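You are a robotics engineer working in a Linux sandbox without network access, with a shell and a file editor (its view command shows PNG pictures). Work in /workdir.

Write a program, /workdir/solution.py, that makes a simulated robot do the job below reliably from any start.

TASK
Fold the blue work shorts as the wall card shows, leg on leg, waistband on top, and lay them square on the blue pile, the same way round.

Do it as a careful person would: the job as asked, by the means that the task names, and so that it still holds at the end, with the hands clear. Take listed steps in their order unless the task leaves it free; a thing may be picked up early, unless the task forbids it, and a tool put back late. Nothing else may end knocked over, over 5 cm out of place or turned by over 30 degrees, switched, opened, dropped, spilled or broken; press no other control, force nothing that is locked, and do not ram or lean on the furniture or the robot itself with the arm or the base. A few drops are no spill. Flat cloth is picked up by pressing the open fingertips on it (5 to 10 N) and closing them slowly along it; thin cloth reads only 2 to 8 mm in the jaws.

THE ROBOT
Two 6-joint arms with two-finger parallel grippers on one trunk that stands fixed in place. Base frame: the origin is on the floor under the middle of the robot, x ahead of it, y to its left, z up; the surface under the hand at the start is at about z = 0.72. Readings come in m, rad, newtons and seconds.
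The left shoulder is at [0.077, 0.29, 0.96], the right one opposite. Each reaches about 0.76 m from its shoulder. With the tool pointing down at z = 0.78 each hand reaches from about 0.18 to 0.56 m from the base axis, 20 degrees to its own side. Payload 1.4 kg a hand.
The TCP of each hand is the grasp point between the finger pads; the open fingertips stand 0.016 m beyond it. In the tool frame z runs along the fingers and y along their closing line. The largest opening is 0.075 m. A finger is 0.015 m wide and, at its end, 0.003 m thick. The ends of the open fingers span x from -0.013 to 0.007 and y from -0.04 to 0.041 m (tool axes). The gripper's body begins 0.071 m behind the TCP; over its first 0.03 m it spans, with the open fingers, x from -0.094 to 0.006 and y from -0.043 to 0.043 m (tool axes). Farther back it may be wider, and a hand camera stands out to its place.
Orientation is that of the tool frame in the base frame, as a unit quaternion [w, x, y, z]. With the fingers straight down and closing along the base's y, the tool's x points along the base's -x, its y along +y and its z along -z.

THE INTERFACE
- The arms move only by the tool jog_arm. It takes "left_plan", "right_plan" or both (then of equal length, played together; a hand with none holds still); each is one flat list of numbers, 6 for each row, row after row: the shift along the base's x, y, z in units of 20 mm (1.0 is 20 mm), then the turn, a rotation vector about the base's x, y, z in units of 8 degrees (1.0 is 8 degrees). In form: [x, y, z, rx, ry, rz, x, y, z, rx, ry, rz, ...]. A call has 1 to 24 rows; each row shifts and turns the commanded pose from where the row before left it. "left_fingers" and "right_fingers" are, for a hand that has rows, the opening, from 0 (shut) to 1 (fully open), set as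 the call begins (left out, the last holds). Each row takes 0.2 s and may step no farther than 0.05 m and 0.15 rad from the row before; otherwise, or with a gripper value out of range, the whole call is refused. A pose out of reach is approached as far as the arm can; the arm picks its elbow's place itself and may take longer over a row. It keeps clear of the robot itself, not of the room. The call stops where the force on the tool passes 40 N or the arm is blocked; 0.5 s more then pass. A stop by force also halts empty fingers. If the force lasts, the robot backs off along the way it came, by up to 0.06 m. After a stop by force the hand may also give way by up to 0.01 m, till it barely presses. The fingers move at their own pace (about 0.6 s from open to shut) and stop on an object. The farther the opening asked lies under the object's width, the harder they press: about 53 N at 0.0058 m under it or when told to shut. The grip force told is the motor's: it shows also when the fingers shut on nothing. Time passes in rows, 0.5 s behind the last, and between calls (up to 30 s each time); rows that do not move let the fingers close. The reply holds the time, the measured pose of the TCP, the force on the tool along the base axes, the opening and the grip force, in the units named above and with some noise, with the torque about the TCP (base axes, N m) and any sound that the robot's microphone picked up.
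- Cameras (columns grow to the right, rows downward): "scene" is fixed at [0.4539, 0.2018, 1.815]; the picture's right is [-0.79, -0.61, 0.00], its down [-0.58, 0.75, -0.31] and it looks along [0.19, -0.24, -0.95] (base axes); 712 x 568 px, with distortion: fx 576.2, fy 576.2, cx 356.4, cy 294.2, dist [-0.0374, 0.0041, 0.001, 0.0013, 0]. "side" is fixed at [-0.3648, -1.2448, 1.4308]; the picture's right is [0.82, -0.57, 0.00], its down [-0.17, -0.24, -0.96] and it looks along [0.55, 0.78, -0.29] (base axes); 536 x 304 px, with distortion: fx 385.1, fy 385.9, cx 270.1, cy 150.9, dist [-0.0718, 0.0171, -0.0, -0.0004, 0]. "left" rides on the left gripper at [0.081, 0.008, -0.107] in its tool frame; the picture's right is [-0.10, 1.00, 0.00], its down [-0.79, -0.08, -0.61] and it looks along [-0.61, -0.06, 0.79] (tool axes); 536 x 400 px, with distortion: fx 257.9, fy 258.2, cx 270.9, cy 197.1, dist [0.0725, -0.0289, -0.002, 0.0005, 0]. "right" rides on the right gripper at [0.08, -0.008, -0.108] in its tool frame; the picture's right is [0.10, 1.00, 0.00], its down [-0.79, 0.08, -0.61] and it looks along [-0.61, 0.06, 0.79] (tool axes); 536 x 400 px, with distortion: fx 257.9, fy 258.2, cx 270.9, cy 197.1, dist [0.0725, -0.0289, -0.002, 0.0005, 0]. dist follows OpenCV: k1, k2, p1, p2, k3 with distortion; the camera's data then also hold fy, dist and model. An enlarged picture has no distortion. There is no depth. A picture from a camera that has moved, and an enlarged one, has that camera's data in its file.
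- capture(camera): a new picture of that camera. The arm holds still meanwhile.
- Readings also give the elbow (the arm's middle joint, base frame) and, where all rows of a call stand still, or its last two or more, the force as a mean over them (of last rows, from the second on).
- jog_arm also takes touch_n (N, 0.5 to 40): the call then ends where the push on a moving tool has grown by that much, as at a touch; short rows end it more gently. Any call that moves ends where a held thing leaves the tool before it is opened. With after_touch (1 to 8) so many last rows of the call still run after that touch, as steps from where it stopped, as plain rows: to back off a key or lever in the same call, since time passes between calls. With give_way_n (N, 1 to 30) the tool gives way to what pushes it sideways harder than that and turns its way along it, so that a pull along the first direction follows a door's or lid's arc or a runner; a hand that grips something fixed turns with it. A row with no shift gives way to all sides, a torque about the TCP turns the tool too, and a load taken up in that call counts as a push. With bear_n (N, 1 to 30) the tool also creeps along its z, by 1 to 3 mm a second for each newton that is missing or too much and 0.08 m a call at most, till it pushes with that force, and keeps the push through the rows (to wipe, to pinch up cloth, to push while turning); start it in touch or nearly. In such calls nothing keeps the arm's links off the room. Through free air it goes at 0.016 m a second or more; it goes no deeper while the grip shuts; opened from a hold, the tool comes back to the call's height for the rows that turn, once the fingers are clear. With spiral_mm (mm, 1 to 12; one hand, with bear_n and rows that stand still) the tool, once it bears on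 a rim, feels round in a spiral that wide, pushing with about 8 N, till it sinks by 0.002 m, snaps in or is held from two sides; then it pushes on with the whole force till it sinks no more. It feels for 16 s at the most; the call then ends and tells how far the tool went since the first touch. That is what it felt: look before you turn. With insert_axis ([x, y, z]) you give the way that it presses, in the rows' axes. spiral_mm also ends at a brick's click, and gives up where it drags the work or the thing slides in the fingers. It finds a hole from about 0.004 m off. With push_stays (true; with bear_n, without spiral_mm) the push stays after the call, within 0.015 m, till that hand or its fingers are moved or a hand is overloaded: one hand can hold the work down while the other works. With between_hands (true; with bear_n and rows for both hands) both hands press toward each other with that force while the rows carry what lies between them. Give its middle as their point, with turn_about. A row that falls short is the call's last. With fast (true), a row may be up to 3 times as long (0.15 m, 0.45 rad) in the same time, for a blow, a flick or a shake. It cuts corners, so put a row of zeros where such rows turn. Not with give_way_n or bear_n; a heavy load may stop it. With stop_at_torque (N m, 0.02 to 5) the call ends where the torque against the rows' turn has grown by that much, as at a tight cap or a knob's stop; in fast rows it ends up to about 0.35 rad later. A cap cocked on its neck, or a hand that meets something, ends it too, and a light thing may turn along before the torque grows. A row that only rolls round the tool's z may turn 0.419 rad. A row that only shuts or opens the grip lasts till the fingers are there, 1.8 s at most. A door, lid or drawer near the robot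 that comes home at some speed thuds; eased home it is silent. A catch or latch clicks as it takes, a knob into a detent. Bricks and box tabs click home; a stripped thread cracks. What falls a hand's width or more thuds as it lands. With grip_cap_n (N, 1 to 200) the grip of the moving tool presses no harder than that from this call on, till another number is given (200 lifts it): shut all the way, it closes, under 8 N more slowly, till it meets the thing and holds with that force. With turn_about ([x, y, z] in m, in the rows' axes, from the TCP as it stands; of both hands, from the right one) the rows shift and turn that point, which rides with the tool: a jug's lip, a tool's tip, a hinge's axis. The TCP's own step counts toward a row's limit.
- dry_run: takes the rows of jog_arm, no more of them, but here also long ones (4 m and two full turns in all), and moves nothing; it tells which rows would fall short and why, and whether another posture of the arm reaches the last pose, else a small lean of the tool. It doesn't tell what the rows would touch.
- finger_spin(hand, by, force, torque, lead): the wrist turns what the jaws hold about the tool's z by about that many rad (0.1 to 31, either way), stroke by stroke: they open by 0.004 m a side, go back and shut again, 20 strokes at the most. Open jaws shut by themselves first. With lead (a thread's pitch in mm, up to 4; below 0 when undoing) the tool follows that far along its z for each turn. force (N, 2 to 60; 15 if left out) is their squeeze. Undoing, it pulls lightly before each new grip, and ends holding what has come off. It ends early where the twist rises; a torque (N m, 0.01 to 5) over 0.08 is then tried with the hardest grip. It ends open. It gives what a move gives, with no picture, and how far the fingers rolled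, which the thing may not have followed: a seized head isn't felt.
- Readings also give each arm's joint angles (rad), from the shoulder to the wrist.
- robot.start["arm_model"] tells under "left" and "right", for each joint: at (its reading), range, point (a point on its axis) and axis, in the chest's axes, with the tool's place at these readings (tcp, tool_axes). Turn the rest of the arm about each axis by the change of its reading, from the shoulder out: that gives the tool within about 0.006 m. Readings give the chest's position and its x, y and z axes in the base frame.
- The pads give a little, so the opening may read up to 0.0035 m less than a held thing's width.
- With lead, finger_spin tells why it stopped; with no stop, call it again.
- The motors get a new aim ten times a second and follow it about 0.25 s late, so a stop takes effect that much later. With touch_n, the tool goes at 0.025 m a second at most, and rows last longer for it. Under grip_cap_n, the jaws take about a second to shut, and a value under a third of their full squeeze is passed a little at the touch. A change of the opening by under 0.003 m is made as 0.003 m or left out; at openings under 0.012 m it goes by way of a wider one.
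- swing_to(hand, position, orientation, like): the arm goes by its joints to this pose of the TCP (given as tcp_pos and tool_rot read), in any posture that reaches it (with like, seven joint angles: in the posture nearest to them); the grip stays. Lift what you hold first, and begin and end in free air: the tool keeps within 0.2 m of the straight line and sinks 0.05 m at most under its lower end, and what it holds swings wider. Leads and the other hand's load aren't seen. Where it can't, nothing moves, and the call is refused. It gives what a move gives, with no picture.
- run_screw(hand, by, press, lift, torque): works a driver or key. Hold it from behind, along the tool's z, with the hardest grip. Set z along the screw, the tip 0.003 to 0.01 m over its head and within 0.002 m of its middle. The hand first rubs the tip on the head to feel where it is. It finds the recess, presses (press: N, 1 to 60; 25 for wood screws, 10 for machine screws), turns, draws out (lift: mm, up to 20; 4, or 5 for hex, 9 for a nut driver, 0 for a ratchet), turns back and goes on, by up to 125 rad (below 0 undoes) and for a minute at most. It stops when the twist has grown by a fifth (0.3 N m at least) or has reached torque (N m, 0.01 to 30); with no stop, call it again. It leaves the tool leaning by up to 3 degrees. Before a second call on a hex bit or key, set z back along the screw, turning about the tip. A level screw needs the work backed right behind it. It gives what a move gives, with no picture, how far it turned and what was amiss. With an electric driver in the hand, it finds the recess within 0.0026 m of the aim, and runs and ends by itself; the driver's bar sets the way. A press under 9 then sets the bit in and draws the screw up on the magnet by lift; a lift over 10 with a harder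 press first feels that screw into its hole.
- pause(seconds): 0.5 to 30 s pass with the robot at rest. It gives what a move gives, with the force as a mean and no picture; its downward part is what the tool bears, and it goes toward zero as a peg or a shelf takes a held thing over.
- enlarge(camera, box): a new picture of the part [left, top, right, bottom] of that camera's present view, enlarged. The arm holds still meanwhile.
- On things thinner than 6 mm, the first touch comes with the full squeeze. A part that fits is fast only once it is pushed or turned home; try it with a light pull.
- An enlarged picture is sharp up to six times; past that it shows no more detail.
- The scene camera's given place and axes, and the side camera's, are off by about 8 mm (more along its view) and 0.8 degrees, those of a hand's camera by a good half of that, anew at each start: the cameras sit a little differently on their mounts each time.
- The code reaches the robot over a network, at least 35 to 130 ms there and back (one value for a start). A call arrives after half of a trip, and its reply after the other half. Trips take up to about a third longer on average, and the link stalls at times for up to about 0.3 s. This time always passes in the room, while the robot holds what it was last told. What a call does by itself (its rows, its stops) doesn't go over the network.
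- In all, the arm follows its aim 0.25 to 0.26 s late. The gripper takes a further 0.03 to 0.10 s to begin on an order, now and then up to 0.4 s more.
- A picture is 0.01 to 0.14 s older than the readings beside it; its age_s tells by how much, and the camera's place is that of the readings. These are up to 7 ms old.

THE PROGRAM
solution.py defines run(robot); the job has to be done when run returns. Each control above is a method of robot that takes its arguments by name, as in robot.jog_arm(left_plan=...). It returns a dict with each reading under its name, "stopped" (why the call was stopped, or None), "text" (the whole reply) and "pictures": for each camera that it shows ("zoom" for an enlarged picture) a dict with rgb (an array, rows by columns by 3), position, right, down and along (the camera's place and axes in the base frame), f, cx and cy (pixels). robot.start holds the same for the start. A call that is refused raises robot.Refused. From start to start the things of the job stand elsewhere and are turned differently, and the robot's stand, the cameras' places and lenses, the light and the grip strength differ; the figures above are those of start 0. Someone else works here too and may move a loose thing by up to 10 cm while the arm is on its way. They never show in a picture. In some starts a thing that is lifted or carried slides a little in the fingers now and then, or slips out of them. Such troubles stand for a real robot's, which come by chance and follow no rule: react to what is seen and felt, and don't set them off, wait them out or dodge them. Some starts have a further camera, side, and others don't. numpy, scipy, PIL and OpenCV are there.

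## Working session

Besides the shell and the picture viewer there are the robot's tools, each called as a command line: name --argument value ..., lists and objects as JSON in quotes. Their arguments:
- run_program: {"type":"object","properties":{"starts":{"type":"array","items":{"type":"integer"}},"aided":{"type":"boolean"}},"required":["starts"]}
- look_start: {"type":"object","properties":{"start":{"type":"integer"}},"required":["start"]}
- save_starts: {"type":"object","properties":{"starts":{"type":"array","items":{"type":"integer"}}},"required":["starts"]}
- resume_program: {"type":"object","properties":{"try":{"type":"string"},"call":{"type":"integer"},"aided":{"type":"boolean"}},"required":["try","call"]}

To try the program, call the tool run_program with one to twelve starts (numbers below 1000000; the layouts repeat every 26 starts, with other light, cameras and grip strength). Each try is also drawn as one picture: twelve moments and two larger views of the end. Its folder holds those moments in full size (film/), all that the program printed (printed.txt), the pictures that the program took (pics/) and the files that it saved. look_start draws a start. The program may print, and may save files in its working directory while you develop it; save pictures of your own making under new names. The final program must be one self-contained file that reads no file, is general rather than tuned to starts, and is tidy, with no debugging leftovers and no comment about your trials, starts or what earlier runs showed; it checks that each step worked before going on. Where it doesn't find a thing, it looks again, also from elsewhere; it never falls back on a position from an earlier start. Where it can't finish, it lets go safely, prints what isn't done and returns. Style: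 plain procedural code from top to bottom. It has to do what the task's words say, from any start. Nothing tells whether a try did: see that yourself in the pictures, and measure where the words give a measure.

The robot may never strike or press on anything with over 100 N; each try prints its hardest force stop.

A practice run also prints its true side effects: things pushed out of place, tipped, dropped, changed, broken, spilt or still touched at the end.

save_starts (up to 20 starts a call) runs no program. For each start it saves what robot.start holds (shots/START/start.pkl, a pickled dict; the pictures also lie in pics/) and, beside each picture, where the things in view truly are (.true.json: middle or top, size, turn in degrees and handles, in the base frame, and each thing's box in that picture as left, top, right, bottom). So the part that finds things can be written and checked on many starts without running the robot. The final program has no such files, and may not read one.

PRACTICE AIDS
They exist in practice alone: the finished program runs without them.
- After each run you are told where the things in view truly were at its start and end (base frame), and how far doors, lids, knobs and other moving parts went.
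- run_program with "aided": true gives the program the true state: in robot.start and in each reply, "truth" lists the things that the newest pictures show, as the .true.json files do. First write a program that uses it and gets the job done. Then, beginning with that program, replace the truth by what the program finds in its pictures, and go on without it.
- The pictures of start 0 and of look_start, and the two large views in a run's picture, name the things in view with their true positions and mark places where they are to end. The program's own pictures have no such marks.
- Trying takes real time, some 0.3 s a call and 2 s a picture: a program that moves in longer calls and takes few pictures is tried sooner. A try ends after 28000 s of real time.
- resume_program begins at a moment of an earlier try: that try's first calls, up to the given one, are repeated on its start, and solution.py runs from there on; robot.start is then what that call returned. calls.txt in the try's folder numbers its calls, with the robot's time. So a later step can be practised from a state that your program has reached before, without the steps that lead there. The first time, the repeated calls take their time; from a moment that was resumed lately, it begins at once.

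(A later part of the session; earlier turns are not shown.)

View /workdir/start0/pics/000_scene.png

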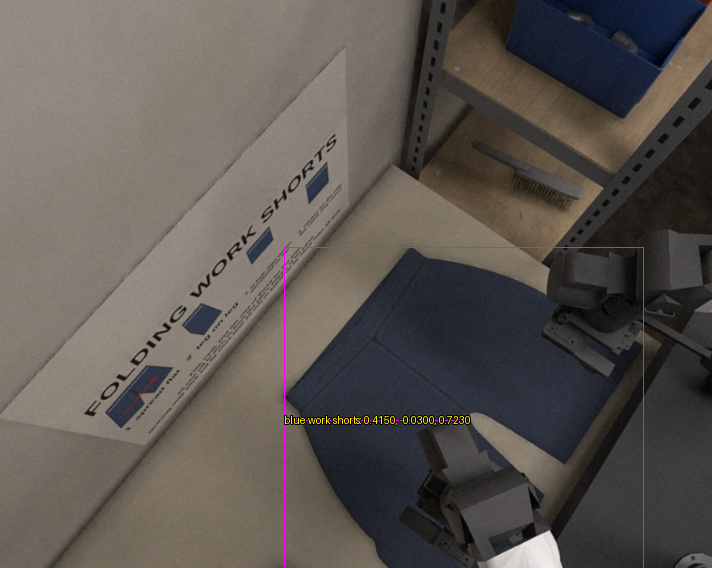

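```bash
cd /workdir && cat dev/dbg.py; cat dev/x5.py; cat runs/029_start0/log.txt | cut -c1-230 | head -150
```

```text
# ======== development harness ========
import pickle, copy, base64, traceback, sys
np.set_printoptions(precision=3, suppress=True, linewidth=200)
LOG={'pics':[], 'states':{}, 'n':0, 'truth':None}
OUT=open('log.txt','w')
def say(*a): print(*a,file=OUT); OUT.flush()
def snapshot(): return copy.deepcopy({k:v for k,v in state.items() if k not in('robot','reply')})
class Proxy:
    def __init__(s,r): s.r=r; s.start=r.start; s.Refused=r.Refused
    def __getattr__(s,name):
        f=getattr(s.r,name)
        def call(**kw):
            r=f(**kw); LOG['n']+=1
            if name!='capture': LOG['last']={k:v for k,v in r.items() if k not in('pictures','truth')}
            LOG['states'][LOG['n']]=(snapshot(),LOG.get('last'),LOG.get('frame'))
            if name=='capture':
                c=kw['camera']; p=dict(r['pictures'][c]); p['rgb']=cv2.imencode('.png',p['rgb'])[1]
                LOG['pics'].append(dict(n=LOG['n'],cam=c,pic=p,reply={k:v for k,v in state['reply'].items() if 'joint' in k},truth=r.get('truth')))
                for t in r.get('truth') or []:
                    if 'own_corners' in t: LOG['truth']=t
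                    if 'folded' in t['name'] and abs(t['centre'][2]-0.744)<0.003: LOG['pile']=np.r_[t['centre'][:2],t['yaw']+90]
            return r
        return call
_move=move
def move(way,*a,**kw):
    ok=_move(way,*a,**kw); r=state['reply']; who=sys._getframe(1).f_code.co_name
    for h in way[0]:
        p,R=where(h); g,Gm=state['aim'][h] if ok else way[-1][h]
        say(f"#{LOG['n']} {who:12s} t={r['t']:.1f} {h[0]} p={p} e={((p-g)*1000).round()} r={np.degrees(Rotation.from_matrix(R@Gm.T).as_rotvec()).round()} z={R[:,2].round(2)} F={r[h+'_wrist_force']} w={r[h+'_width']}")
    extra=[l for l in r['text'].split('\n') if not l.startswith(('t:','left_','right_','chest','left joints','right joints','stops so far'))]
    if extra or not ok: say('   >>',ok,extra); print('#',LOG['n'],who,ok,extra)
    return ok
_locate=locate
def locate(views,shape,guess,*a,**kw):
    state['fit']=None; r=_locate(views,shape,guess,*a,**kw); f=state.pop('fit')
    say(f"#{LOG['n']} locate {sys._getframe(1).f_code.co_name} {[v['camera'][0] for v in views]} guess {guess} -> {r}", '' if f is None else 'agree %.2f differ %.2f doubt %s n %d'%f)
    return r
def tplace(c,own):
    c=np.array(c)[:,:2]; own=np.array(own); a=c-c.mean(0); b=own-own.mean(0)
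    th=np.degrees(np.arctan2((b[:,0]*a[:,1]-b[:,1]*a[:,0]).sum(),(a*b).sum())); return placed(own.mean(0),c.mean(0),th)
OWN=np.array([[0,.317],[0,-.317],[.479,-.196],[.479,.196]])
def tcorners():
    "true corners B,B',A',A in the program's frame"
    c=np.array(LOG['truth']['own_corners']); return np.c_[on_table(LOG['frame'],c[:,:2]),c[:,2]]
def tshow(tag=''):
    t=LOG['truth']
    if t and LOG.get('frame') is not None: say(f"#{LOG['n']} TRUTH {tag}",tcorners().round(3).tolist(),'top',t['top_z'],'centre',on_table(LOG['frame'],t['centre'][:2]),'open',t.get('lies_open'))
PK=np.array([(0.135,0.152),(0.131,-0.040),(0.061,-0.137)])
def tpacket():
    t=LOG['truth']
    if not t or LOG.get('frame') is None: return
    c=tcorners(); pts=np.array([on_table(LOG['frame'],t['neck'][:2]),c[2,:2],c[1,:2]]); pl=tplace(pts,PK); P=state['pile']
    q=in_own(P,on_table(LOG['frame'],np.array(t['corners'])[:,:2])); allp=np.vstack([q,in_own(P,c[:,:2]),in_own(P,pts)])
    say(f"#{LOG['n']} LAYERS hitch {(in_own(P,where('left')[0][:2])*1e3).round()} B-B' {((c[0,:2]-c[1,:2])@spin(pl[2])*1e3).round()} A-A' {((c[3,:2]-c[2,:2])@spin(pl[2])*1e3).round()} B' {((in_own(pl,c[1,:2]))*1e3).round()} edges {((np.r_[allp.min(0),allp.max(0)]-[-.139,-.1585,.139,.1585])*1e3).round()} heading {pl[2]-P[2]:.1f} top {t['top_z']}")
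    say(f"#{LOG['n']} PACKET {pl} rel {np.r_[in_own(P,pl[:2])*1e3,pl[2]-P[2]].round(1)} neck,A',B' off {((in_own(P,pts)-PK)*1e3).round().tolist()} A,B {(in_own(P,c[[3,0],:2])*1e3).round().tolist()} top {t['top_z']}"); return pl
_look=look
def look(*a,**kw):
    LOG['truth']=None; v=_look(*a,**kw); tshow(sys._getframe(1).f_code.co_name)
    if LOG['truth'] and LOG['truth']['lies_open']<0.4 and sys._getframe(1).f_code.co_name not in('fold_in_half',): tpacket()
    return v
_survey=survey
def survey():
    _survey(); ts=[t for p in LOG['pics'] for t in p['truth'] or [] if 'own_corners' in t]
    say('survey',state['home'],state['pile'])
    for c in state['errors']: say('   ',c,np.degrees(state['errors'][c][:9]).round(1),(state['errors'][c][9:]*1e3).round(1))
    if ts:
        S=tplace(ts[-1]['own_corners'],OWN); d=state['home'][2]-S[2]; LOG['frame']=placed(S[:2],state['home'][:2],d)
        P=LOG['pile']; msg=f"shorts err {(state['home']-S)*[1e3,1e3,1]} pile err in frame {(state['pile']-np.r_[on_table(LOG['frame'],P[:2]),P[2]+d])*[1e3,1e3,1]}"
        say(msg); print(msg)
_run=run
def run(robot):
    robot=Proxy(robot)
    try:
        if 'RESUME' in globals():
            near=[x for x in pickle.loads(base64.b64decode(RESUME))]
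            first=robot.start if 'left_tcp_pos' in robot.start else robot.r.pause(seconds=0.5)
            n,st,last,fr=min(near,key=lambda x:np.abs(np.array(x[2]['left_joint angles']+x[2]['right_joint angles'])-(first['left_joint angles']+first['right_joint angles'])).sum())
            state.update(st,robot=robot,reply=first); LOG.update(n=n+(first is not robot.start),frame=fr,last=last); entry()
        elif 'entry' in globals(): begin(robot); entry()
        else: _run(robot)
    except Exception: traceback.print_exc(file=sys.stdout); say(traceback.format_exc())
    finally: pickle.dump(LOG,open('log.pkl','wb'))
def entry():
    n=start_number(); k=[0,4,5,7,15,19,3,11,12,16,1,2].index(n)
    RIDGE_PINCH[:]=[(1,0.008),(0.75,0.008),(0.55,0.008),(0.75,0.015)][k%4]; say('VARIANT',RIDGE_PINCH)
    _run(state['robot'])
VARIANT [1, 0.008]
#3 survey       t=2.2 l p=[0.257 0.259 1.05 ] e=[ 2. -1. -0.] r=[ 0. -0.  0.] z=[ 0.31 -0.14 -0.94] F=[0.3, 0.2, 1.7] w=0.0751
#3 survey       t=2.2 r p=[ 0.256 -0.261  1.05 ] e=[ 1. -1.  0.] r=[-0. -0. -0.] z=[ 0.32  0.14 -0.94] F=[-1.2, 0.0, -0.6] w=0.0751
#7 survey       t=5.0 l p=[0.299 0.221 1.011] e=[-1.  1.  1.] r=[-0.  0.  1.] z=[ 0.31 -0.   -0.95] F=[1.6, -3.2, 2.8] w=0.0751
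#7 survey       t=5.0 r p=[ 0.299 -0.26   1.01 ] e=[-1. -0.  0.] r=[ 0.  0. -0.] z=[ 0.3   0.   -0.95] F=[1.5, 0.4, 1.6] w=0.0751
#10 survey       t=6.4 l p=[0.367 0.162 0.96 ] e=[-3.  2. -0.] r=[ 0.  0. -0.] z=[ 0.42  0.   -0.91] F=[1.9, -0.8, 0.5] w=0.0751
#10 survey       t=6.4 r p=[ 0.369 -0.201  0.96 ] e=[-1. -1.  0.] r=[0. 0. 0.] z=[ 0.42  0.   -0.91] F=[1.0, 0.1, 2.1] w=0.0751
#13 survey       t=8.0 l p=[0.39  0.158 0.812] e=[-0. -2.  2.] r=[-0. -1.  0.] z=[ 0.27 -0.   -0.96] F=[-3.6, 1.7, 1.1] w=0.0751
#13 survey       t=8.0 r p=[ 0.391 -0.198  0.814] e=[1. 2. 4.] r=[ 0. -1.  0.] z=[ 0.27  0.   -0.96] F=[-0.2, -0.4, 2.1] w=0.0751
#16 survey       t=11.4 l p=[0.301 0.18  0.85 ] e=[ 1. -0. -0.] r=[ 0.  0. -0.] z=[-0.  0. -1.] F=[1.0, -0.4, 0.6] w=0.0751
#16 survey       t=11.4 r p=[ 0.301 -0.22   0.848] e=[ 1.  0. -2.] r=[-0.  0.  1.] z=[ 0.   -0.01 -1.  ] F=[1.9, 0.2, 0.0] w=0.0751
#19 survey       t=20.1 l p=[0.26  0.421 1.029] e=[ 0. -0. -1.] r=[-0.  0. -0.] z=[ 0.27  0.15 -0.95] F=[2.1, 0.1, 2.2] w=0.0751
#19 survey       t=20.1 r p=[0.382 0.04  1.031] e=[ 2. -2.  1.] r=[ 0. -0. -1.] z=[ 0.2   0.42 -0.88] F=[-4.7, -4.8, -4.4] w=0.0751
#23 survey       t=22.4 l p=[0.29  0.373 1.031] e=[-0.  1.  1.] r=[-0.  0. -0.] z=[ 0.31  0.14 -0.94] F=[0.0, 0.7, 0.8] w=0.0751
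#24 locate survey ['s', 'l', 'r', 'l'] guess [ 0.392  0.521 -1.512] -> [0.402 0.531 6.875] agree 0.74 differ 0.00 doubt [0.038 0.038 0.235] n 364
#25 stand_back   t=37.4 l p=[0.255 0.261 1.048] e=[-0.  1. -2.] r=[-0.  1.  0.] z=[ 0.3  -0.15 -0.94] F=[1.5, 1.6, -1.5] w=0.0751
#25 stand_back   t=37.4 r p=[ 0.256 -0.262  1.045] e=[ 1. -2. -5.] r=[-0.  0. -0.] z=[ 0.3   0.14 -0.94] F=[-0.2, 0.6, -1.8] w=0.0751
survey [ 0.176 -0.026 -1.327] [0.402 0.532 6.864]
    scene [-0.   0.   0.   0.   0.  -0.   0.3  0.1  0.1] [-1.  -3.1 -1.1]
    left [-0.8 -0.3  0.1 -0.1 -1.3  1.1 -0.5  0.1 -0.1] [-0.4  7.1 -2.2]
    right [ 0.1 -0.  -0.  -0.1  0.1 -1.1  0.3  0.  -0.1] [ 0.8 -2.6 -5.3]
shorts err [-1.474 -1.005  0.225] pile err in frame [-2.104  1.705 -0.361]
#26 hover        t=41.0 l p=[0.549 0.146 0.797] e=[-1.  0.  7.] r=[-0. -0.  0.] z=[ 0.01 -0.01 -1.  ] F=[-6.5, 2.3, 0.2] w=0.0
#26 hover        t=41.0 r p=[ 0.323 -0.231  0.796] e=[2. 2. 6.] r=[ 0. -1.  1.] z=[ 0.02  0.01 -1.  ] F=[0.3, 1.1, 2.3] w=0.0
#29 TRUTH approach [[0.182, 0.292, 0.727], [0.169, -0.342, 0.727], [0.65, -0.233, 0.727], [0.659, 0.159, 0.731]] top 0.739 centre [ 0.414 -0.03 ] open 1.0
#29 locate <lambda> ['s', 'l', 'r'] guess [ 0.176 -0.026 -1.327] -> [ 0.176 -0.026 -1.217] agree 0.78 differ 0.00 doubt [0.031 0.019 0.098] n 598
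#30 press        t=43.5 l p=[0.553 0.144 0.724] e=[ 3. -2. 11.] r=[-0. -0. -0.] z=[ 0.   -0.01 -1.  ] F=[0.5, -0.6, 4.5] w=0.0
#30 press        t=43.5 r p=[ 0.321 -0.234  0.721] e=[-1. -1.  8.] r=[ 0.  0. -1.] z=[-0.  0. -1.] F=[-1.6, -1.1, 10.5] w=0.0
#31 slide        t=49.3 l p=[0.265 0.146 0.723] e=[19. 13. 10.] r=[ 4. -4. -1.] z=[ 0.08  0.07 -0.99] F=[1.9, 4.5, 12.7] w=0.0
#31 slide        t=49.3 r p=[ 0.646 -0.072  0.725] e=[ 4. -2. 12.] r=[ 0. -1. -2.] z=[ 0.49  0.17 -0.85] F=[-8.8, -4.1, 3.6] w=0.0
#32 slide        t=50.5 l p=[0.247 0.135 0.777] e=[ 0.  3. -6.] r=[ 0.  0. -1.] z=[-0.    0.01 -1.  ] F=[-0.1, -0.5, -0.8] w=0.0
#32 slide        t=50.5 r p=[ 0.637 -0.074  0.776] e=[-4. -5. -7.] r=[-0.  0. -1.] z=[ 0.46  0.17 -0.87] F=[1.1, 0.4, -2.5] w=0.0
#33 stand_back   t=54.1 l p=[0.255 0.256 1.044] e=[ 0. -4. -6.] r=[ 0.  0. -0.] z=[ 0.31 -0.15 -0.94] F=[0.3, -1.5, -2.1] w=0.0748
#33 stand_back   t=54.1 r p=[ 0.253 -0.261  1.045] e=[-2. -1. -5.] r=[-0.  0. -1.] z=[ 0.3   0.13 -0.94] F=[1.1, 1.3, 1.8] w=0.0751
#36 TRUTH bring_leg [[0.11, -0.053, 0.657], [0.734, -0.236, 0.722], [0.64, 0.244, 0.725], [0.247, 0.257, 0.73]] top 0.758 centre [0.431 0.035] open 0.92
#36 locate bring_leg ['s', 'l', 'r'] guess [ 0.424 -0.229 86.673] -> [ 0.423 -0.228 87.756] agree 1.00 differ 0.00 doubt [0.067 0.045 0.167] n 237
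#36 locate bring_leg ['s', 'l', 'r'] guess [ 0.344 -0.207 62.756] -> [ 0.342 -0.201 62.   ] agree 0.94 differ 0.00 doubt [0.059 0.038 0.339] n 179
#37 hover        t=57.3 l p=[0.361 0.188 0.793] e=[1. 4. 3.] r=[-1. -0.  0.] z=[ 0.   -0.01 -1.  ] F=[1.1, -1.8, 1.7] w=0.0
#37 hover        t=57.3 r p=[ 0.246 -0.104  0.794] e=[-0.  1.  4.] r=[ 1.  0. -0.] z=[-0.    0.01 -1.  ] F=[0.1, 0.6, 1.8] w=0.0
#38 press        t=59.3 l p=[0.361 0.183 0.722] e=[ 2. -2.  9.] r=[-0. -0. -0.] z=[ 0. -0. -1.] F=[-2.2, 0.9, 7.8] w=0.0
#38 press        t=59.3 r p=[ 0.246 -0.105  0.723] e=[ 0. -0. 10.] r=[ 0. -0.  0.] z=[ 0.  0. -1.] F=[-2.4, -0.1, 11.7] w=0.0
#39 slide        t=60.9 l p=[0.361 0.182 0.723] e=[ 2. -2. 10.] r=[-0. -0. -0.] z=[ 0. -0. -1.] F=[-2.7, 1.0, 8.1] w=0.0
#39 slide        t=60.9 r p=[ 0.306 -0.181  0.722] e=[4. 9. 9.] r=[ 1. -1.  1.] z=[ 0.01  0.01 -1.  ] F=[-3.2, 2.4, 10.7] w=0.0
#40 slide        t=62.1 l p=[0.357 0.185 0.778] e=[-3.  1. -5.] r=[ 0.  0. -0.] z=[-0.01  0.01 -1.  ] F=[1.0, 0.1, -0.9] w=0.0
#40 slide        t=62.1 r p=[ 0.3   -0.19   0.779] e=[-2. -0. -4.] r=[-0.  1.  0.] z=[-0.01 -0.   -1.  ] F=[0.1, -0.2, -1.3] w=0.0
#41 stand_back   t=65.5 l p=[0.256 0.259 1.046] e=[ 1. -1. -4.] r=[ 1.  0. -0.] z=[ 0.3  -0.14 -0.94] F=[-0.9, -1.9, -1.4] w=0.0751
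#41 stand_back   t=65.5 r p=[ 0.254 -0.261  1.044] e=[-1. -1. -6.] r=[-0.  1.  1.] z=[ 0.3   0.14 -0.94] F=[-0.6, 0.9, -2.5] w=0.0751
#44 TRUTH bring_leg [[0.119, -0.21, 0.72], [0.734, -0.236, 0.722], [0.64, 0.244, 0.725], [0.247, 0.256, 0.73]] top 0.737 centre [0.436 0.013] open 0.99
#44 locate bring_leg ['s', 'l', 'r'] guess [ 0.423 -0.228 87.756] -> [ 0.427 -0.226 87.24 ] agree 1.00 differ 0.00 doubt [0.06  0.05  0.348] n 182
#45 hover        t=68.7 r p=[ 0.222 -0.164  0.795] e=[2. 1. 5.] r=[ 1. -0. -0.] z=[-0.1   0.01 -1.  ] F=[-0.4, 1.2, 1.8] w=0.0
#46 press        t=70.6 r p=[ 0.219 -0.166  0.723] e=[-1. -0. 10.] r=[-0.  0.  0.] z=[-0.11 -0.   -0.99] F=[-2.8, -1.2, 13.8] w=0.0
#47 slide        t=72.2 r p=[ 0.339 -0.159  0.723] e=[-21.  -6.  10.] r=[-2.  4. -0.] z=[-0.18 -0.03 -0.98] F=[-4.0, -0.5, 6.7] w=0.0
#48 slide        t=73.4 r p=[ 0.355 -0.153  0.777] e=[-6. -0. -6.] r=[0. 1. 0.] z=[-0.12  0.   -0.99] F=[-0.6, 0.2, -0.9] w=0.0
#49 stand_back   t=76.8 l p=[0.254 0.259 1.05 ] e=[-1. -1.  0.] r=[-0.  0. -0.] z=[ 0.31 -0.15 -0.94] F=[-0.3, 1.2, -2.2] w=0.0751
#49 stand_back   t=76.8 r p=[ 0.252 -0.259  1.046] e=[-3.  1. -4.] r=[-0.  1.  0.] z=[ 0.3   0.14 -0.94] F=[-1.6, 0.8, -3.8] w=0.0751
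#52 TRUTH bring_leg [[0.268, -0.24, 0.722], [0.734, -0.236, 0.722], [0.64, 0.246, 0.725], [0.245, 0.248, 0.73]] top 0.755 centre [0.456 0.015] open 0.91
#52 locate bring_leg ['s', 'l', 'r'] guess [ 0.569 -0.196 95.24 ] -> [  0.561  -0.117 112.933] agree 1.00 differ 0.00 doubt [0.058 0.056 0.5  ] n 134
#53 hover        t=80.1 l p=[0.252 0.23  0.796] e=[ 1. -0.  6.] r=[-1. -0.  0.] z=[ 0.   -0.01 -1.  ] F=[1.2, -0.3, 1.3] w=0.0451
#53 hover        t=80.1 r p=[ 0.265 -0.205  0.793] e=[ 1. -1.  3.] r=[ 1.  0. -0.] z=[-0.    0.01 -1.  ] F=[0.2, 1.1, 2.1] w=0.0451
#56 TRUTH approach [[0.268, -0.24, 0.722], [0.734, -0.236, 0.722], [0.64, 0.246, 0.725], [0.245, 0.248, 0.73]] top 0.755 centre [0.456 0.015] open 0.91
#56 locate find ['s', 'l', 'r'] guess [ 0.423 -0.228 87.756] -> [ 0.464 -0.223 92.659] agree 0.92 differ 0.00 doubt [0.057 0.048 0.406] n 88
#56 locate find ['s', 'l', 'r'] guess [  0.561  -0.117 112.933] -> [  0.56   -0.116 112.855] agree 1.00 differ 0.00 doubt [0.038 0.036 0.356] n 108
#57 pinch        t=81.2 l p=[0.251 0.222 0.774] e=[-2.  3.  4.] r=[-0.  0.  0.] z=[-0.01 -0.   -1.  ] F=[-0.7, 2.1, 0.9] w=0.0451
#57 pinch        t=81.2 r p=[ 0.265 -0.205  0.774] e=[ 1. -2.  4.] r=[0. 0. 0.] z=[-0.    0.01 -1.  ] F=[-0.9, -1.9, 2.8] w=0.0451
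#58 press        t=82.8 l p=[0.255 0.218 0.722] e=[ 2. -2.  6.] r=[-0. -1. -0.] z=[ 0.01 -0.   -1.  ] F=[-2.0, 0.6, 10.9] w=0.0448
#58 press        t=82.8 r p=[ 0.264 -0.203  0.722] e=[1. 0. 6.] r=[-0. -0. -0.] z=[ 0.01 -0.   -1.  ] F=[-1.6, 0.0, 10.1] w=0.0448
#59 pinch        t=84.3 l p=[0.266 0.217 0.722] e=[13. -2.  6.] r=[ 0. -3. -0.] z=[ 0.05  0.   -1.  ] F=[0.0, -0.3, 7.3] w=0.003
#59 pinch        t=84.3 r p=[ 0.275 -0.2    0.722] e=[12.  3.  6.] r=[-0. -3.  0.] z=[ 0.05 -0.   -1.  ] F=[0.3, -0.5, 8.9] w=0.0019
#60 fold_leg_on_leg t=87.8 l p=[0.276 0.216 0.935] e=[ 1. -3. -5.] r=[-1.  0. -0.] z=[-0.   -0.01 -1.  ] F=[-0.1, 2.5, -2.6] w=0.003
#60 fold_leg_on_leg t=87.8 r p=[ 0.223 -0.184  1.065] e=[-2.  2. -5.] r=[0. 1. 0.] z=[ 0.36  0.09 -0.93] F=[0.8, -1.7, -5.1] w=0.0019
#63 TRUTH fold_leg_on_leg [[0.2, -0.197, 1.071], [0.652, -0.201, 0.724], [0.482, 0.254, 0.727], [0.269, 0.24, 0.947]] top 1.075 centre [0.357 0.012] open 0.65
#63 locate fold_leg_on_leg ['s', 'l', 'r'] guess [ 0.345 -0.229 96.   ] -> [ 0.342 -0.242 97.033] agree 0.95 differ 0.00 doubt [0.043 0.065 0.158] n 370
#64 fold_leg_on_leg t=92.9 l p=[0.443 0.22  0.769] e=[ 3. -5. -1.] r=[-1. -1. -0.] z=[-0.35 -0.02 -0.94] F=[-5.7, 0.0, -0.8] w=0.003
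#64 fold_leg_on_leg t=92.9 r p=[ 0.587 -0.178  0.785] e=[-2.  3.  0.] r=[-0.  0. -0.] z=[ 0.15  0.03 -0.99] F=[-8.6, -2.0, 0.5] w=0.0019
#67 TRUTH fold_leg_on_leg [[0.571, -0.191, 0.797], [0.652, -0.201, 0.724], [0.483, 0.256, 0.726], [0.439, 0.243, 0.78]] top 0.797 centre [0.439 0.013] open 0.53
#67 locate fold_leg_on_leg ['s', 'l', 'r'] guess [ 0.342 -0.242 97.033] -> [ 0.33  -0.239 95.339] agree 0.84 differ 0.04 doubt [0.166 0.041 0.465] n 67
#67 locate fold_leg_on_leg ['s', 'l', 'r'] guess [ 0.342 -0.242 97.033] -> [ 0.335 -0.23  95.291] agree 1.00 differ 0.00 doubt [0.042 0.035 0.335] n 102
#68 fold_leg_on_leg t=95.2 l p=[0.467 0.226 0.738] e=[-2. -2.  2.] r=[-0.  1.  0.] z=[-0.34 -0.02 -0.94] F=[-3.5, -0.3, -0.6] w=0.003
#68 fold_leg_on_leg t=95.2 r p=[ 0.625 -0.174  0.736] e=[-3. -1. -0.] r=[0. 1. 1.] z=[ 0.29  0.08 -0.96] F=[7.4, 2.5, 0.3] w=0.0019
#69 fold_leg_on_leg t=96.5 l p=[0.473 0.229 0.737] e=[-1.  2.  1.] r=[0. 1. 0.] z=[-0.34 -0.01 -0.94] F=[-2.3, -0.1, -0.7] w=0.0189
#69 fold_leg_on_leg t=96.5 r p=[ 0.635 -0.175  0.737] e=[ 2. -2.  1.] r=[ 0. -0.  0.] z=[ 0.31  0.07 -0.95] F=[-1.5, 0.1, 0.7] w=0.0189
#70 fold_leg_on_leg t=97.8 l p=[0.488 0.23  0.782] e=[-2.  3. -4.] r=[1. 1. 0.] z=[-0.25 -0.02 -0.97] F=[-1.4, -0.6, 0.0] w=0.0189
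#70 fold_leg_on_leg t=97.8 r p=[ 0.649 -0.175  0.779] e=[ 0. -2. -7.] r=[-0.  0.  0.] z=[ 0.34  0.08 -0.94] F=[10.2, 3.4, -0.9] w=0.0189
#71 stand_back   t=101.5 l p=[0.256 0.264 1.048] e=[ 1.  4. -2.] r=[-0.  1.  0.] z=[ 0.29 -0.15 -0.95] F=[-2.1, -0.4, -3.1] w=0.0748
#71 stand_back   t=101.5 r p=[ 0.256 -0.264  1.045] e=[ 1. -4. -5.] r=[-0.  0.  0.] z=[ 0.31  0.14 -0.94] F=[-0.6, 1.2, -1.6] w=0.0751
#74 TRUTH fold_leg_on_leg [[0.631, -0.196, 0.743], [0.653, -0.2, 0.722], [0.485, 0.256, 0.724], [0.476, 0.251, 0.74]] top 0.748 centre [0.45  0.015] open 0.5
#74 locate fold_leg_on_leg ['s', 'l', 'r'] guess [ 0.342 -0.242 97.033] -> [ 0.336 -0.238 96.   ] agree 0.99 differ 0.01 doubt [0.028 0.041 0.103] n 583
#75 hover        t=105.3 l p=[0.349 0.115 0.796] e=[ 1. -0.  6.] r=[-0. -1. -0.] z=[ 0.01 -0.   -1.  ] F=[2.5, -0.5, -0.1] w=0.0
#75 hover        t=105.3 r p=[ 0.557 -0.145  0.8  ] e=[-0. -0. 10.] r=[ 1.  0. -0.] z=[ 0.05  0.03 -1.  ] F=[-5.7, -1.0, 0.3] w=0.0
#78 TRUTH approach [[0.631, -0.196, 0.743], [0.653, -0.2, 0.722], [0.485, 0.256, 0.724], [0.476, 0.251, 0.74]] top 0.748 centre [0.45  0.015] open 0.5
#78 locate find_strip ['s', 'l', 'r'] guess [ 0.336 -0.238 96.   ] -> [ 0.336 -0.234 95.895] agree 0.92 differ 0.01 doubt [0.03  0.04  0.103] n 591
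#79 press        t=107.6 l p=[0.35  0.117 0.725] e=[ 1. -2. 11.] r=[-1.  0.  0.] z=[-0.   -0.01 -1.  ] F=[-1.6, 0.2, 8.7] w=0.0
#79 press        t=107.6 r p=[ 0.559 -0.141  0.725] e=[ 2. -1. 11.] r=[-0.  0.  0.] z=[-0. -0. -1.] F=[0.5, 0.0, 4.9] w=0.0
#80 slide        t=112.4 l p=[0.608 0.102 0.728] e=[ 9.  8. 14.] r=[ 1. -2.  2.] z=[ 0.27 -0.27 -0.92] F=[-9.9, 4.0, 5.2] w=0.0
#80 slide        t=112.4 r p=[0.292 0.024 0.726] e=[17.  3. 12.] r=[ 1. -3. -0.] z=[ 0.05  0.22 -0.97] F=[0.8, -4.5, 9.5] w=0.0
#81 slide        t=113.5 l p=[0.599 0.097 0.778] e=[ 0.  2. -6.] r=[ 1. -0.  1.] z=[ 0.28 -0.3  -0.91] F=[-1.0, 0.5, 0.3] w=0.0
#81 slide        t=113.5 r p=[0.278 0.018 0.775] e=[ 3. -3. -9.] r=[-0. -0.  1.] z=[ 0.    0.2  -0.98] F=[0.0, -0.3, -1.6] w=0.0
#82 stand_back   t=117.2 l p=[0.255 0.258 1.043] e=[ 0. -2. -7.] r=[0. 0. 0.] z=[ 0.31 -0.14 -0.94] F=[0.0, -1.3, -1.5] w=0.0748
#82 stand_back   t=117.2 r p=[ 0.256 -0.259  1.039] e=[  1.   1. -11.] r=[-0.  1.  0.] z=[ 0.3   0.14 -0.94] F=[-0.4, 0.8, -2.2] w=0.0751
#85 TRUTH turn_strip [[0.22, -0.041, 0.741], [0.21, -0.057, 0.722], [0.701, -0.039, 0.725], [0.698, -0.032, 0.739]] top 0.746 centre [0.476 0.063] open 0.49
#85 locate turn_strip ['s', 'l', 'r'] guess [  0.261   0.239 -12.   ] -> [  0.278   0.254 -12.417] agree 0.99 differ 0.01 doubt [0.036 0.037 0.129] n 576
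#86 hover        t=121.8 l p=[0.469 0.178 0.795] e=[1. 2. 5.] r=[ 0. -1. -0.] z=[-0.01 -0.08 -1.  ] F=[0.3, -0.1, 1.5] w=0.0748
#86 hover        t=121.8 r p=[ 0.425 -0.03   0.797] e=[ 2. -1.  7.] r=[ 0. -0.  0.] z=[ 0.08  0.34 -0.94] F=[2.4, 1.4, 0.8] w=0.0751
#89 TRUTH approach [[0.22, -0.041, 0.741], [0.21, -0.057, 0.722], [0.701, -0.039, 0.725], [0.698, -0.032, 0.739]] top 0.746 centre [0.476 0.063] open 0.49
#89 locate find_strip ['s', 'l', 'r'] guess [  0.278   0.254 -12.417] -> [  0.273   0.254 -12.387] agree 0.87 differ 0.00 doubt [0.054 0.02  0.109] n 558
#90 pinch        t=122.9 l p=[0.463 0.179 0.776] e=[-0.  3.  6.] r=[ 0. -1. -0.] z=[-0.01 -0.08 -1.  ] F=[0.7, -0.1, 0.0] w=0.0748
#90 pinch        t=122.9 r p=[ 0.422 -0.029  0.777] e=[ 3. -1.  7.] r=[ 1. -0.  0.] z=[ 0.08  0.35 -0.94] F=[-0.5, -0.6, 0.9] w=0.0751
#91 press        t=124.5 l p=[0.467 0.175 0.725] e=[ 4. -1. 13.] r=[-0. -0.  1.] z=[-0.02 -0.09 -1.  ] F=[-4.9, 1.4, 8.8] w=0.0748
#91 press        t=124.5 r p=[ 0.419 -0.027  0.726] e=[ 0.  2. 14.] r=[ 0.  0. -0.] z=[ 0.07  0.34 -0.94] F=[-3.3, -3.5, 9.4] w=0.0751
#92 press        t=125.2 l p=[0.467 0.176 0.725] e=[ 4. -0. 13.] r=[-0. -0.  1.] z=[-0.02 -0.09 -1.  ] F=[-3.0, 0.7, 5.9] w=0.0748
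#92 press        t=125.2 r p=[ 0.419 -0.027  0.727] e=[ 0.  2. 15.] r=[ 0.  0. -0.] z=[ 0.07  0.34 -0.94] F=[-0.5, -1.4, 6.6] w=0.0751
#93 pinch        t=128.1 l p=[0.476 0.17  0.726] e=[13. -6. 14.] r=[-2. -2.  0.] z=[ 0.01 -0.12 -0.99] F=[-0.1, 0.9, 5.4] w=0.0078
#93 pinch        t=128.1 r p=[ 0.425 -0.02   0.73 ] e=[ 6.  9. 18.] r=[ 2. -1. -0.] z=[ 0.1   0.36 -0.93] F=[0.7, -0.4, 7.0] w=0.0073
#94 fold_in_half t=131.9 l p=[0.69  0.096 1.02 ] e=[ -8.   3. -20.] r=[1. 4. 0.] z=[ 0.77 -0.31 -0.56] F=[-10.5, 1.9, -4.3] w=0.0073
#94 fold_in_half t=131.9 r p=[ 0.63  -0.106  1.025] e=[-10.   2. -15.] r=[-1.  3.  0.] z=[ 0.85  0.1  -0.51] F=[-6.0, -2.3, -2.1] w=0.0065
#95 TRUTH fold_in_half [[0.603, -0.148, 0.859], [0.628, -0.181, 0.841], [0.684, -0.072, 0.768], [0.716, -0.079, 0.792]] top 1.039 centre [ 0.675 -0.012] open 0.12
#96 fold_in_half t=137.0 l p=[0.404 0.178 0.76 ] e=[ 4. -2.  0.] r=[-1. -0.  0.] z=[ 0.46 -0.23 -0.86] F=[0.8, -0.1, 0.7] w=0.0073
#96 fold_in_half t=137.0 r p=[ 0.342 -0.02   0.762] e=[0. 2. 2.] r=[ 0.  0. -0.] z=[ 0.55  0.2  -0.81] F=[1.3, -0.6, 0.8] w=0.0065
#97 fold_in_half t=138.1 r p=[ 0.342 -0.02   0.762] e=[0. 2. 2.] r=[0. 0. 0.] z=[ 0.55  0.2  -0.81] F=[0.0, 0.9, 1.0] w=0.0456
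#98 fold_in_half t=141.5 r p=[0.378 0.051 1.032] e=[-2. -0.  2.] r=[-0.  0.  0.] z=[ 0.2   0.42 -0.88] F=[-5.3, -5.6, -5.3] w=0.0456
#101 TRUTH lay_on_pile [[0.453, -0.112, 0.721], [0.492, -0.139, 0.725], [0.605, -0.042, 0.724], [0.601, -0.029, 0.741]] top 0.787 centre [0.46  0.052] open 0.32
#101 LAYERS hitch [ -40. -351.] B-B' [-44.  18.] A-A' [-7. 12.] B' [  51. -152.] edges [ -29. -518.   53. -485.] heading -19.2 top 0.787
#101 PACKET [  0.475   0.021 -12.328] rel [  11.  -515.6  -19.2] neck,A',B' off [[57.0, -560.0], [1.0, -554.0], [-52.0, -539.0]] A,B [[130.0, -581.0], [-27.0, -645.0]] top 0.787
#102 lay_on_pile  t=144.8 l p=[0.462 0.413 0.8  ] e=[-9. -7. -5.] r=[-0.  2.  0.] z=[ 0.46 -0.09 -0.88] F=[-3.0, -2.1, -0.9] w=0.0073
#105 TRUTH lay_on_pile [[0.366, 0.147, 0.721], [0.389, 0.106, 0.725], [0.534, 0.138, 0.724], [0.537, 0.15, 0.74]] top 0.829 centre [0.451 0.287] open 0.3
#105 LAYERS hitch [  45. -125.] B-B' [-44.  16.] A-A' [-6. 11.] B' [  51. -153.] edges [ -30. -263.   85. -266.] heading -47.3 top 0.829
#105 PACKET [  0.449   0.255 -40.433] rel [  13.5 -280.2  -47.3] neck,A',B' off [[89.0, -422.0], [-47.0, -366.0], [-125.0, -284.0]] A,B [[88.0, -395.0], [-82.0, -378.0]] top 0.829
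#106 lay_on_pile  t=146.7 l p=[0.434 0.517 0.796] e=[ -7. -14.  -9.] r=[-2.  2. -1.] z=[ 0.51  0.17 -0.84] F=[0.2, -2.1, -1.1] w=0.0073
#109 TRUTH lay_on_pile [[0.404, 0.224, 0.721], [0.441, 0.192, 0.725], [0.575, 0.262, 0.724], [0.575, 0.274, 0.74]] top 0.825 centre [0.46  0.382] open 0.3
#109 LAYERS hitch [ 30. -18.] B-B' [-47.  13.] A-A' [-5. 11.] B' [  50. -154.] edges [  -5. -183.  100. -161.] heading -32.2 top 0.825
#109 PACKET [  0.462   0.352 -25.352] rel [  37.6 -185.1  -32.2] neck,A',B' off [[104.0, -272.0], [9.0, -249.0], [-63.0, -205.0]] A,B [[141.0, -277.0], [-35.0, -306.0]] top 0.825
#110 lay_on_pile  t=148.6 l p=[0.373 0.594 0.794] e=[ -2. -15. -11.] r=[-3.  1. -2.] z=[ 0.42  0.49 -0.76] F=[4.1, -0.7, -2.1] w=0.007
#113 TRUTH lay_on_pile [[0.441, 0.296, 0.721], [0.487, 0.294, 0.723], [0.576, 0.393, 0.722], [0.577, 0.403, 0.734]] top 0.823 centre [0.441 0.473] open 0.3
#113 LAYERS hitch [-22.  66.] B-B' [-46.  -4.] A-A' [-0. 10.] B' [  57. -146.] edges [  8. -87.  71. -76.] heading -13.9 top 0.823
#113 PACKET [ 0.448  0.446 -7.074] rel [ 35.5 -90.6 -13.9] neck,A',B' off [[71.0, -122.0], [25.0, -119.0], [-5.0, -109.0]] A,B [[158.0, -149.0], [11.0, -239.0]] top 0.823
#114 lay_on_pile  t=150.4 l p=[0.285 0.642 0.778] e=[ 11. -10.  -2.] r=[-2. -1. -3.] z=[ 0.22  0.61 -0.76] F=[3.9, -1.2, 2.0] w=0.0073
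#115 lay_on_pile  t=151.2 l p=[0.277 0.654 0.775] e=[3. 1. 5.] r=[ 0. -1. -0.] z=[ 0.21  0.64 -0.74] F=[2.8, -3.4, 4.3] w=0.0073
#118 TRUTH lay_on_pile [[0.441, 0.374, 0.756], [0.481, 0.386, 0.758], [0.547, 0.513, 0.756], [0.539, 0.525, 0.77]] top 0.803 centre [0.382 0.552] open 0.31
#118 LAYERS hitch [-110.  136.] B-B' [-41.  -6.] A-A' [-6. 13.] B' [  53. -151.] edges [-7. -3.  3.  1.] heading 1.9 top 0.803
#118 PACKET [0.406 0.527 8.766] rel [ 2.8 -5.   1.9] neck,A',B' off [[-2.0, 8.0], [11.0, 5.0], [-0.0, -17.0]] A,B [[135.0, -23.0], [20.0, -161.0]] top 0.803
#119 lay_on_pile  t=152.4 l p=[0.262 0.662 0.775] e=[-11.  10.   5.] r=[2. 1. 3.] z=[ 0.14  0.68 -0.72] F=[-0.2, -0.5, 2.4] w=0.0451
#120 lay_on_pile  t=156.0 l p=[0.245 0.443 1.028] e=[-15.  12.  -2.] r=[ 4. -0.  3.] z=[ 0.26  0.23 -0.94] F=[-2.4, -0.1, -2.5] w=0.0451
#123 TRUTH lay_on_pile [[0.441, 0.374, 0.755], [0.481, 0.385, 0.758], [0.547, 0.513, 0.756], [0.539, 0.525, 0.77]] top 0.786 centre [0.382 0.553] open 0.32
#123 LAYERS hitch [-166.  -69.] B-B' [-41.  -5.] A-A' [-6. 13.] B' [  53. -151.] edges [-7. -3.  3.  1.] heading 1.7 top 0.786
#123 PACKET [0.406 0.527 8.614] rel [ 3.1 -5.1  1.7] neck,A',B' off [[-1.0, 8.0], [11.0, 5.0], [-0.0, -18.0]] A,B [[135.0, -23.0], [20.0, -161.0]] top 0.786
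```

```bash
cd /workdir && cat dev/card.py; ls out; cat shots/0/pics/*scene*.true.json | head -80; grep -n "bear_n" dev/*.py | head -20
```

```text
import json, numpy as np, cv2
def warp(p, X, y0,y1,z0,z1, res):
    im=cv2.imread(p+'.png'); c=json.load(open(p+'.json'))
    ys=np.arange(y1,y0,-res); zs=np.arange(z1,z0,-res)
    Y,Z=np.meshgrid(ys,zs)
    P=np.stack([np.full_like(Y,X),Y,Z],-1)-np.array(c['position'])
    d=P@np.array(c['along'])
    u=c['f']*(P@np.array(c['right']))/d+c['cx']; v=c['f']*(P@np.array(c['down']))/d+c['cy']
    m=(u>2)&(u<im.shape[1]-2)&(v>2)&(v<im.shape[0]-2)
    return cv2.remap(im,u.astype('f4'),v.astype('f4'),cv2.INTER_CUBIC),m
out=None
for k in (1,2,3,4):
    o,m=warp(f'runs/002_start0/pics/00{k}_zoom',0.80,-0.35,0.45,0.7,1.2,0.0005)
    if out is None: out=o
    else: out[m]=o[m]
cv2.imwrite('out/card.png',np.clip(out*1.5,0,255).astype('u1'))
a.png
b.png
card.png
fits.pkl
sheet_left.png
sheet_scene.png
shorts_pts.npy
t4.txt
{"time_s": 0.0, "things": [{"name": "blue work shorts", "centre": [0.415, -0.03, 0.723], "corners": [[0.169, -0.341, 0.727], [0.651, -0.234, 0.727], [0.661, 0.158, 0.731], [0.185, 0.293, 0.727]], "top_z": 0.739, "own_corners": [[0.185, 0.293, 0.727], [0.169, -0.341, 0.727], [0.651, -0.234, 0.727], [0.661, 0.158, 0.731]], "lies_open": 1.0, "neck": [0.657, -0.036, 0.722], "box": [284, 247, 643, 595]}]}dev/e1.py:12:    r = rel('left', [0,0,0], tag='bear', n=5, bear_n=7); print(r['text'])
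dev/e1.py:14:    r = rel('left', [0,0,0], tag='close', n=10, bear_n=7, fingers={'left':0}, grip_cap_n=50); print(r['text'])
```

View /workdir/out/card.png

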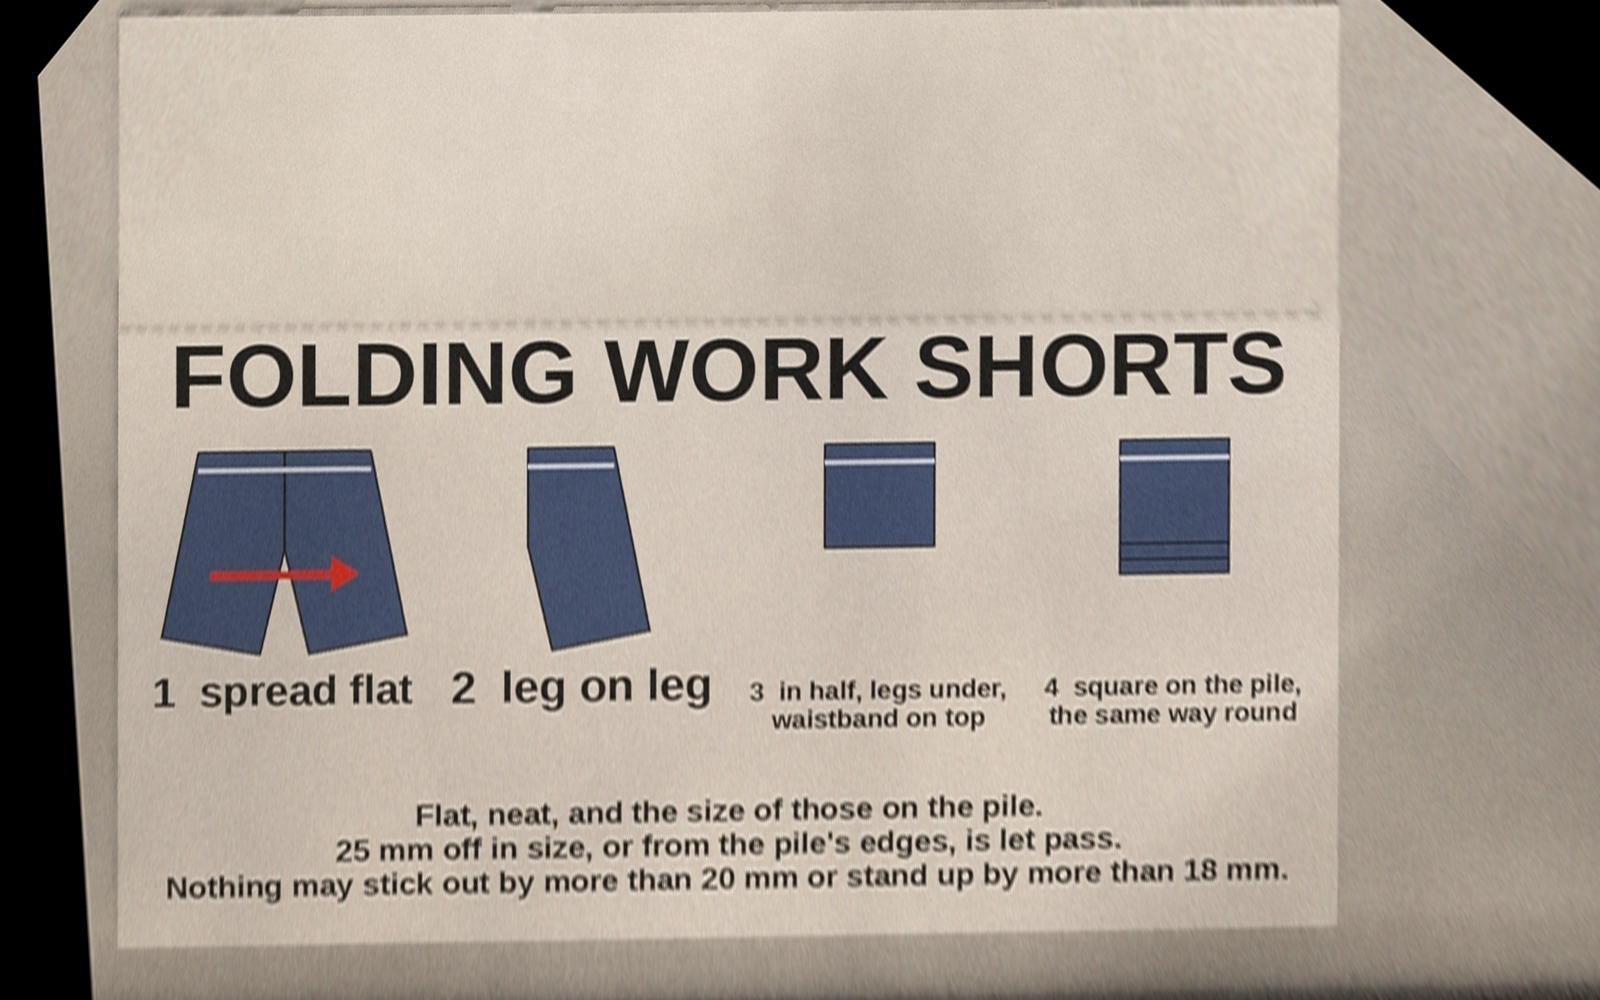

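```bash
cd /workdir && cat dev/e1.py; ls runs | head -30; sed -n 1,60p runs/003_start0/printed.txt | cut -c1-250
```

```text
def run(robot):
    init(robot)
    r = rel('left', [0,0,0], tag='zero'); print(r['text'])
    r = rel('left', [0,0,0], tag='zero')
    r = rel('left', [0,0,0], tag='zero')
    go({'right': ([0.22,-0.36,1.0], ori(0))}, tag='park')
    go({'left': ([0.42,0.235,0.79], ori(0))}, tag='above')
    rel('left', [0,0,0], tag='zero', n=3)
    r = rel('left', [0,0,-0.08], tag='touch', touch_n=5, step=0.01); print(r['text'])
    G['cmd']['left'] = (meas('left')[0], G['cmd']['left'][1])
    r = rel('left', [0,0,0], tag='zero', n=2)
    r = rel('left', [0,0,0], tag='bear', n=5, bear_n=7); print(r['text'])
    snap('left')
    r = rel('left', [0,0,0], tag='close', n=10, bear_n=7, fingers={'left':0}, grip_cap_n=50); print(r['text'])
    snap('left')
    rel('left', [0,-0.02,0.08], tag='lift', step=0.02)
    snap('left','scene')
    robot.enlarge(camera='side', box=[100,100,400,300])
    rel('left', [0,-0.15,0.12], tag='lift', step=0.02)
    snap('left','scene')
    robot.enlarge(camera='side', box=[100,100,400,300])
    rel('left', [0,-0.2,-0.03], tag='lift', step=0.02)
    snap('left','scene')
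    robot.enlarge(camera='side', box=[100,100,400,300])
    go({'left': ([0.42,-0.26,0.77], ori(0,35,-60))}, tag='over', step=0.02)
    snap('left','scene')
    rel('left', [0,0,0], tag='open', n=4, fingers={'left':1})
    rel('left', [0,0.03,0.1], tag='up')
    go({'left': ([0.25,0.4,1.0], ori(0))}, tag='park')
    snap('scene')
    robot.enlarge(camera='side', box=[100,100,400,300])
002_start0
003_start8
004_start8
005_start8
006_start8
007_start8
008_start8
009_start8
010_start8
011_start8
012_start8
013_start8
014_start8
015_start8
016_start8
017_start0
017_start1
017_start17
017_start5
018_start0
018_start15
018_start19
018_start5
019_start0
019_start15
019_start19
019_start4
019_start5
019_start7
021_start0sed: can't read runs/003_start0/printed.txt: No such file or directory
```

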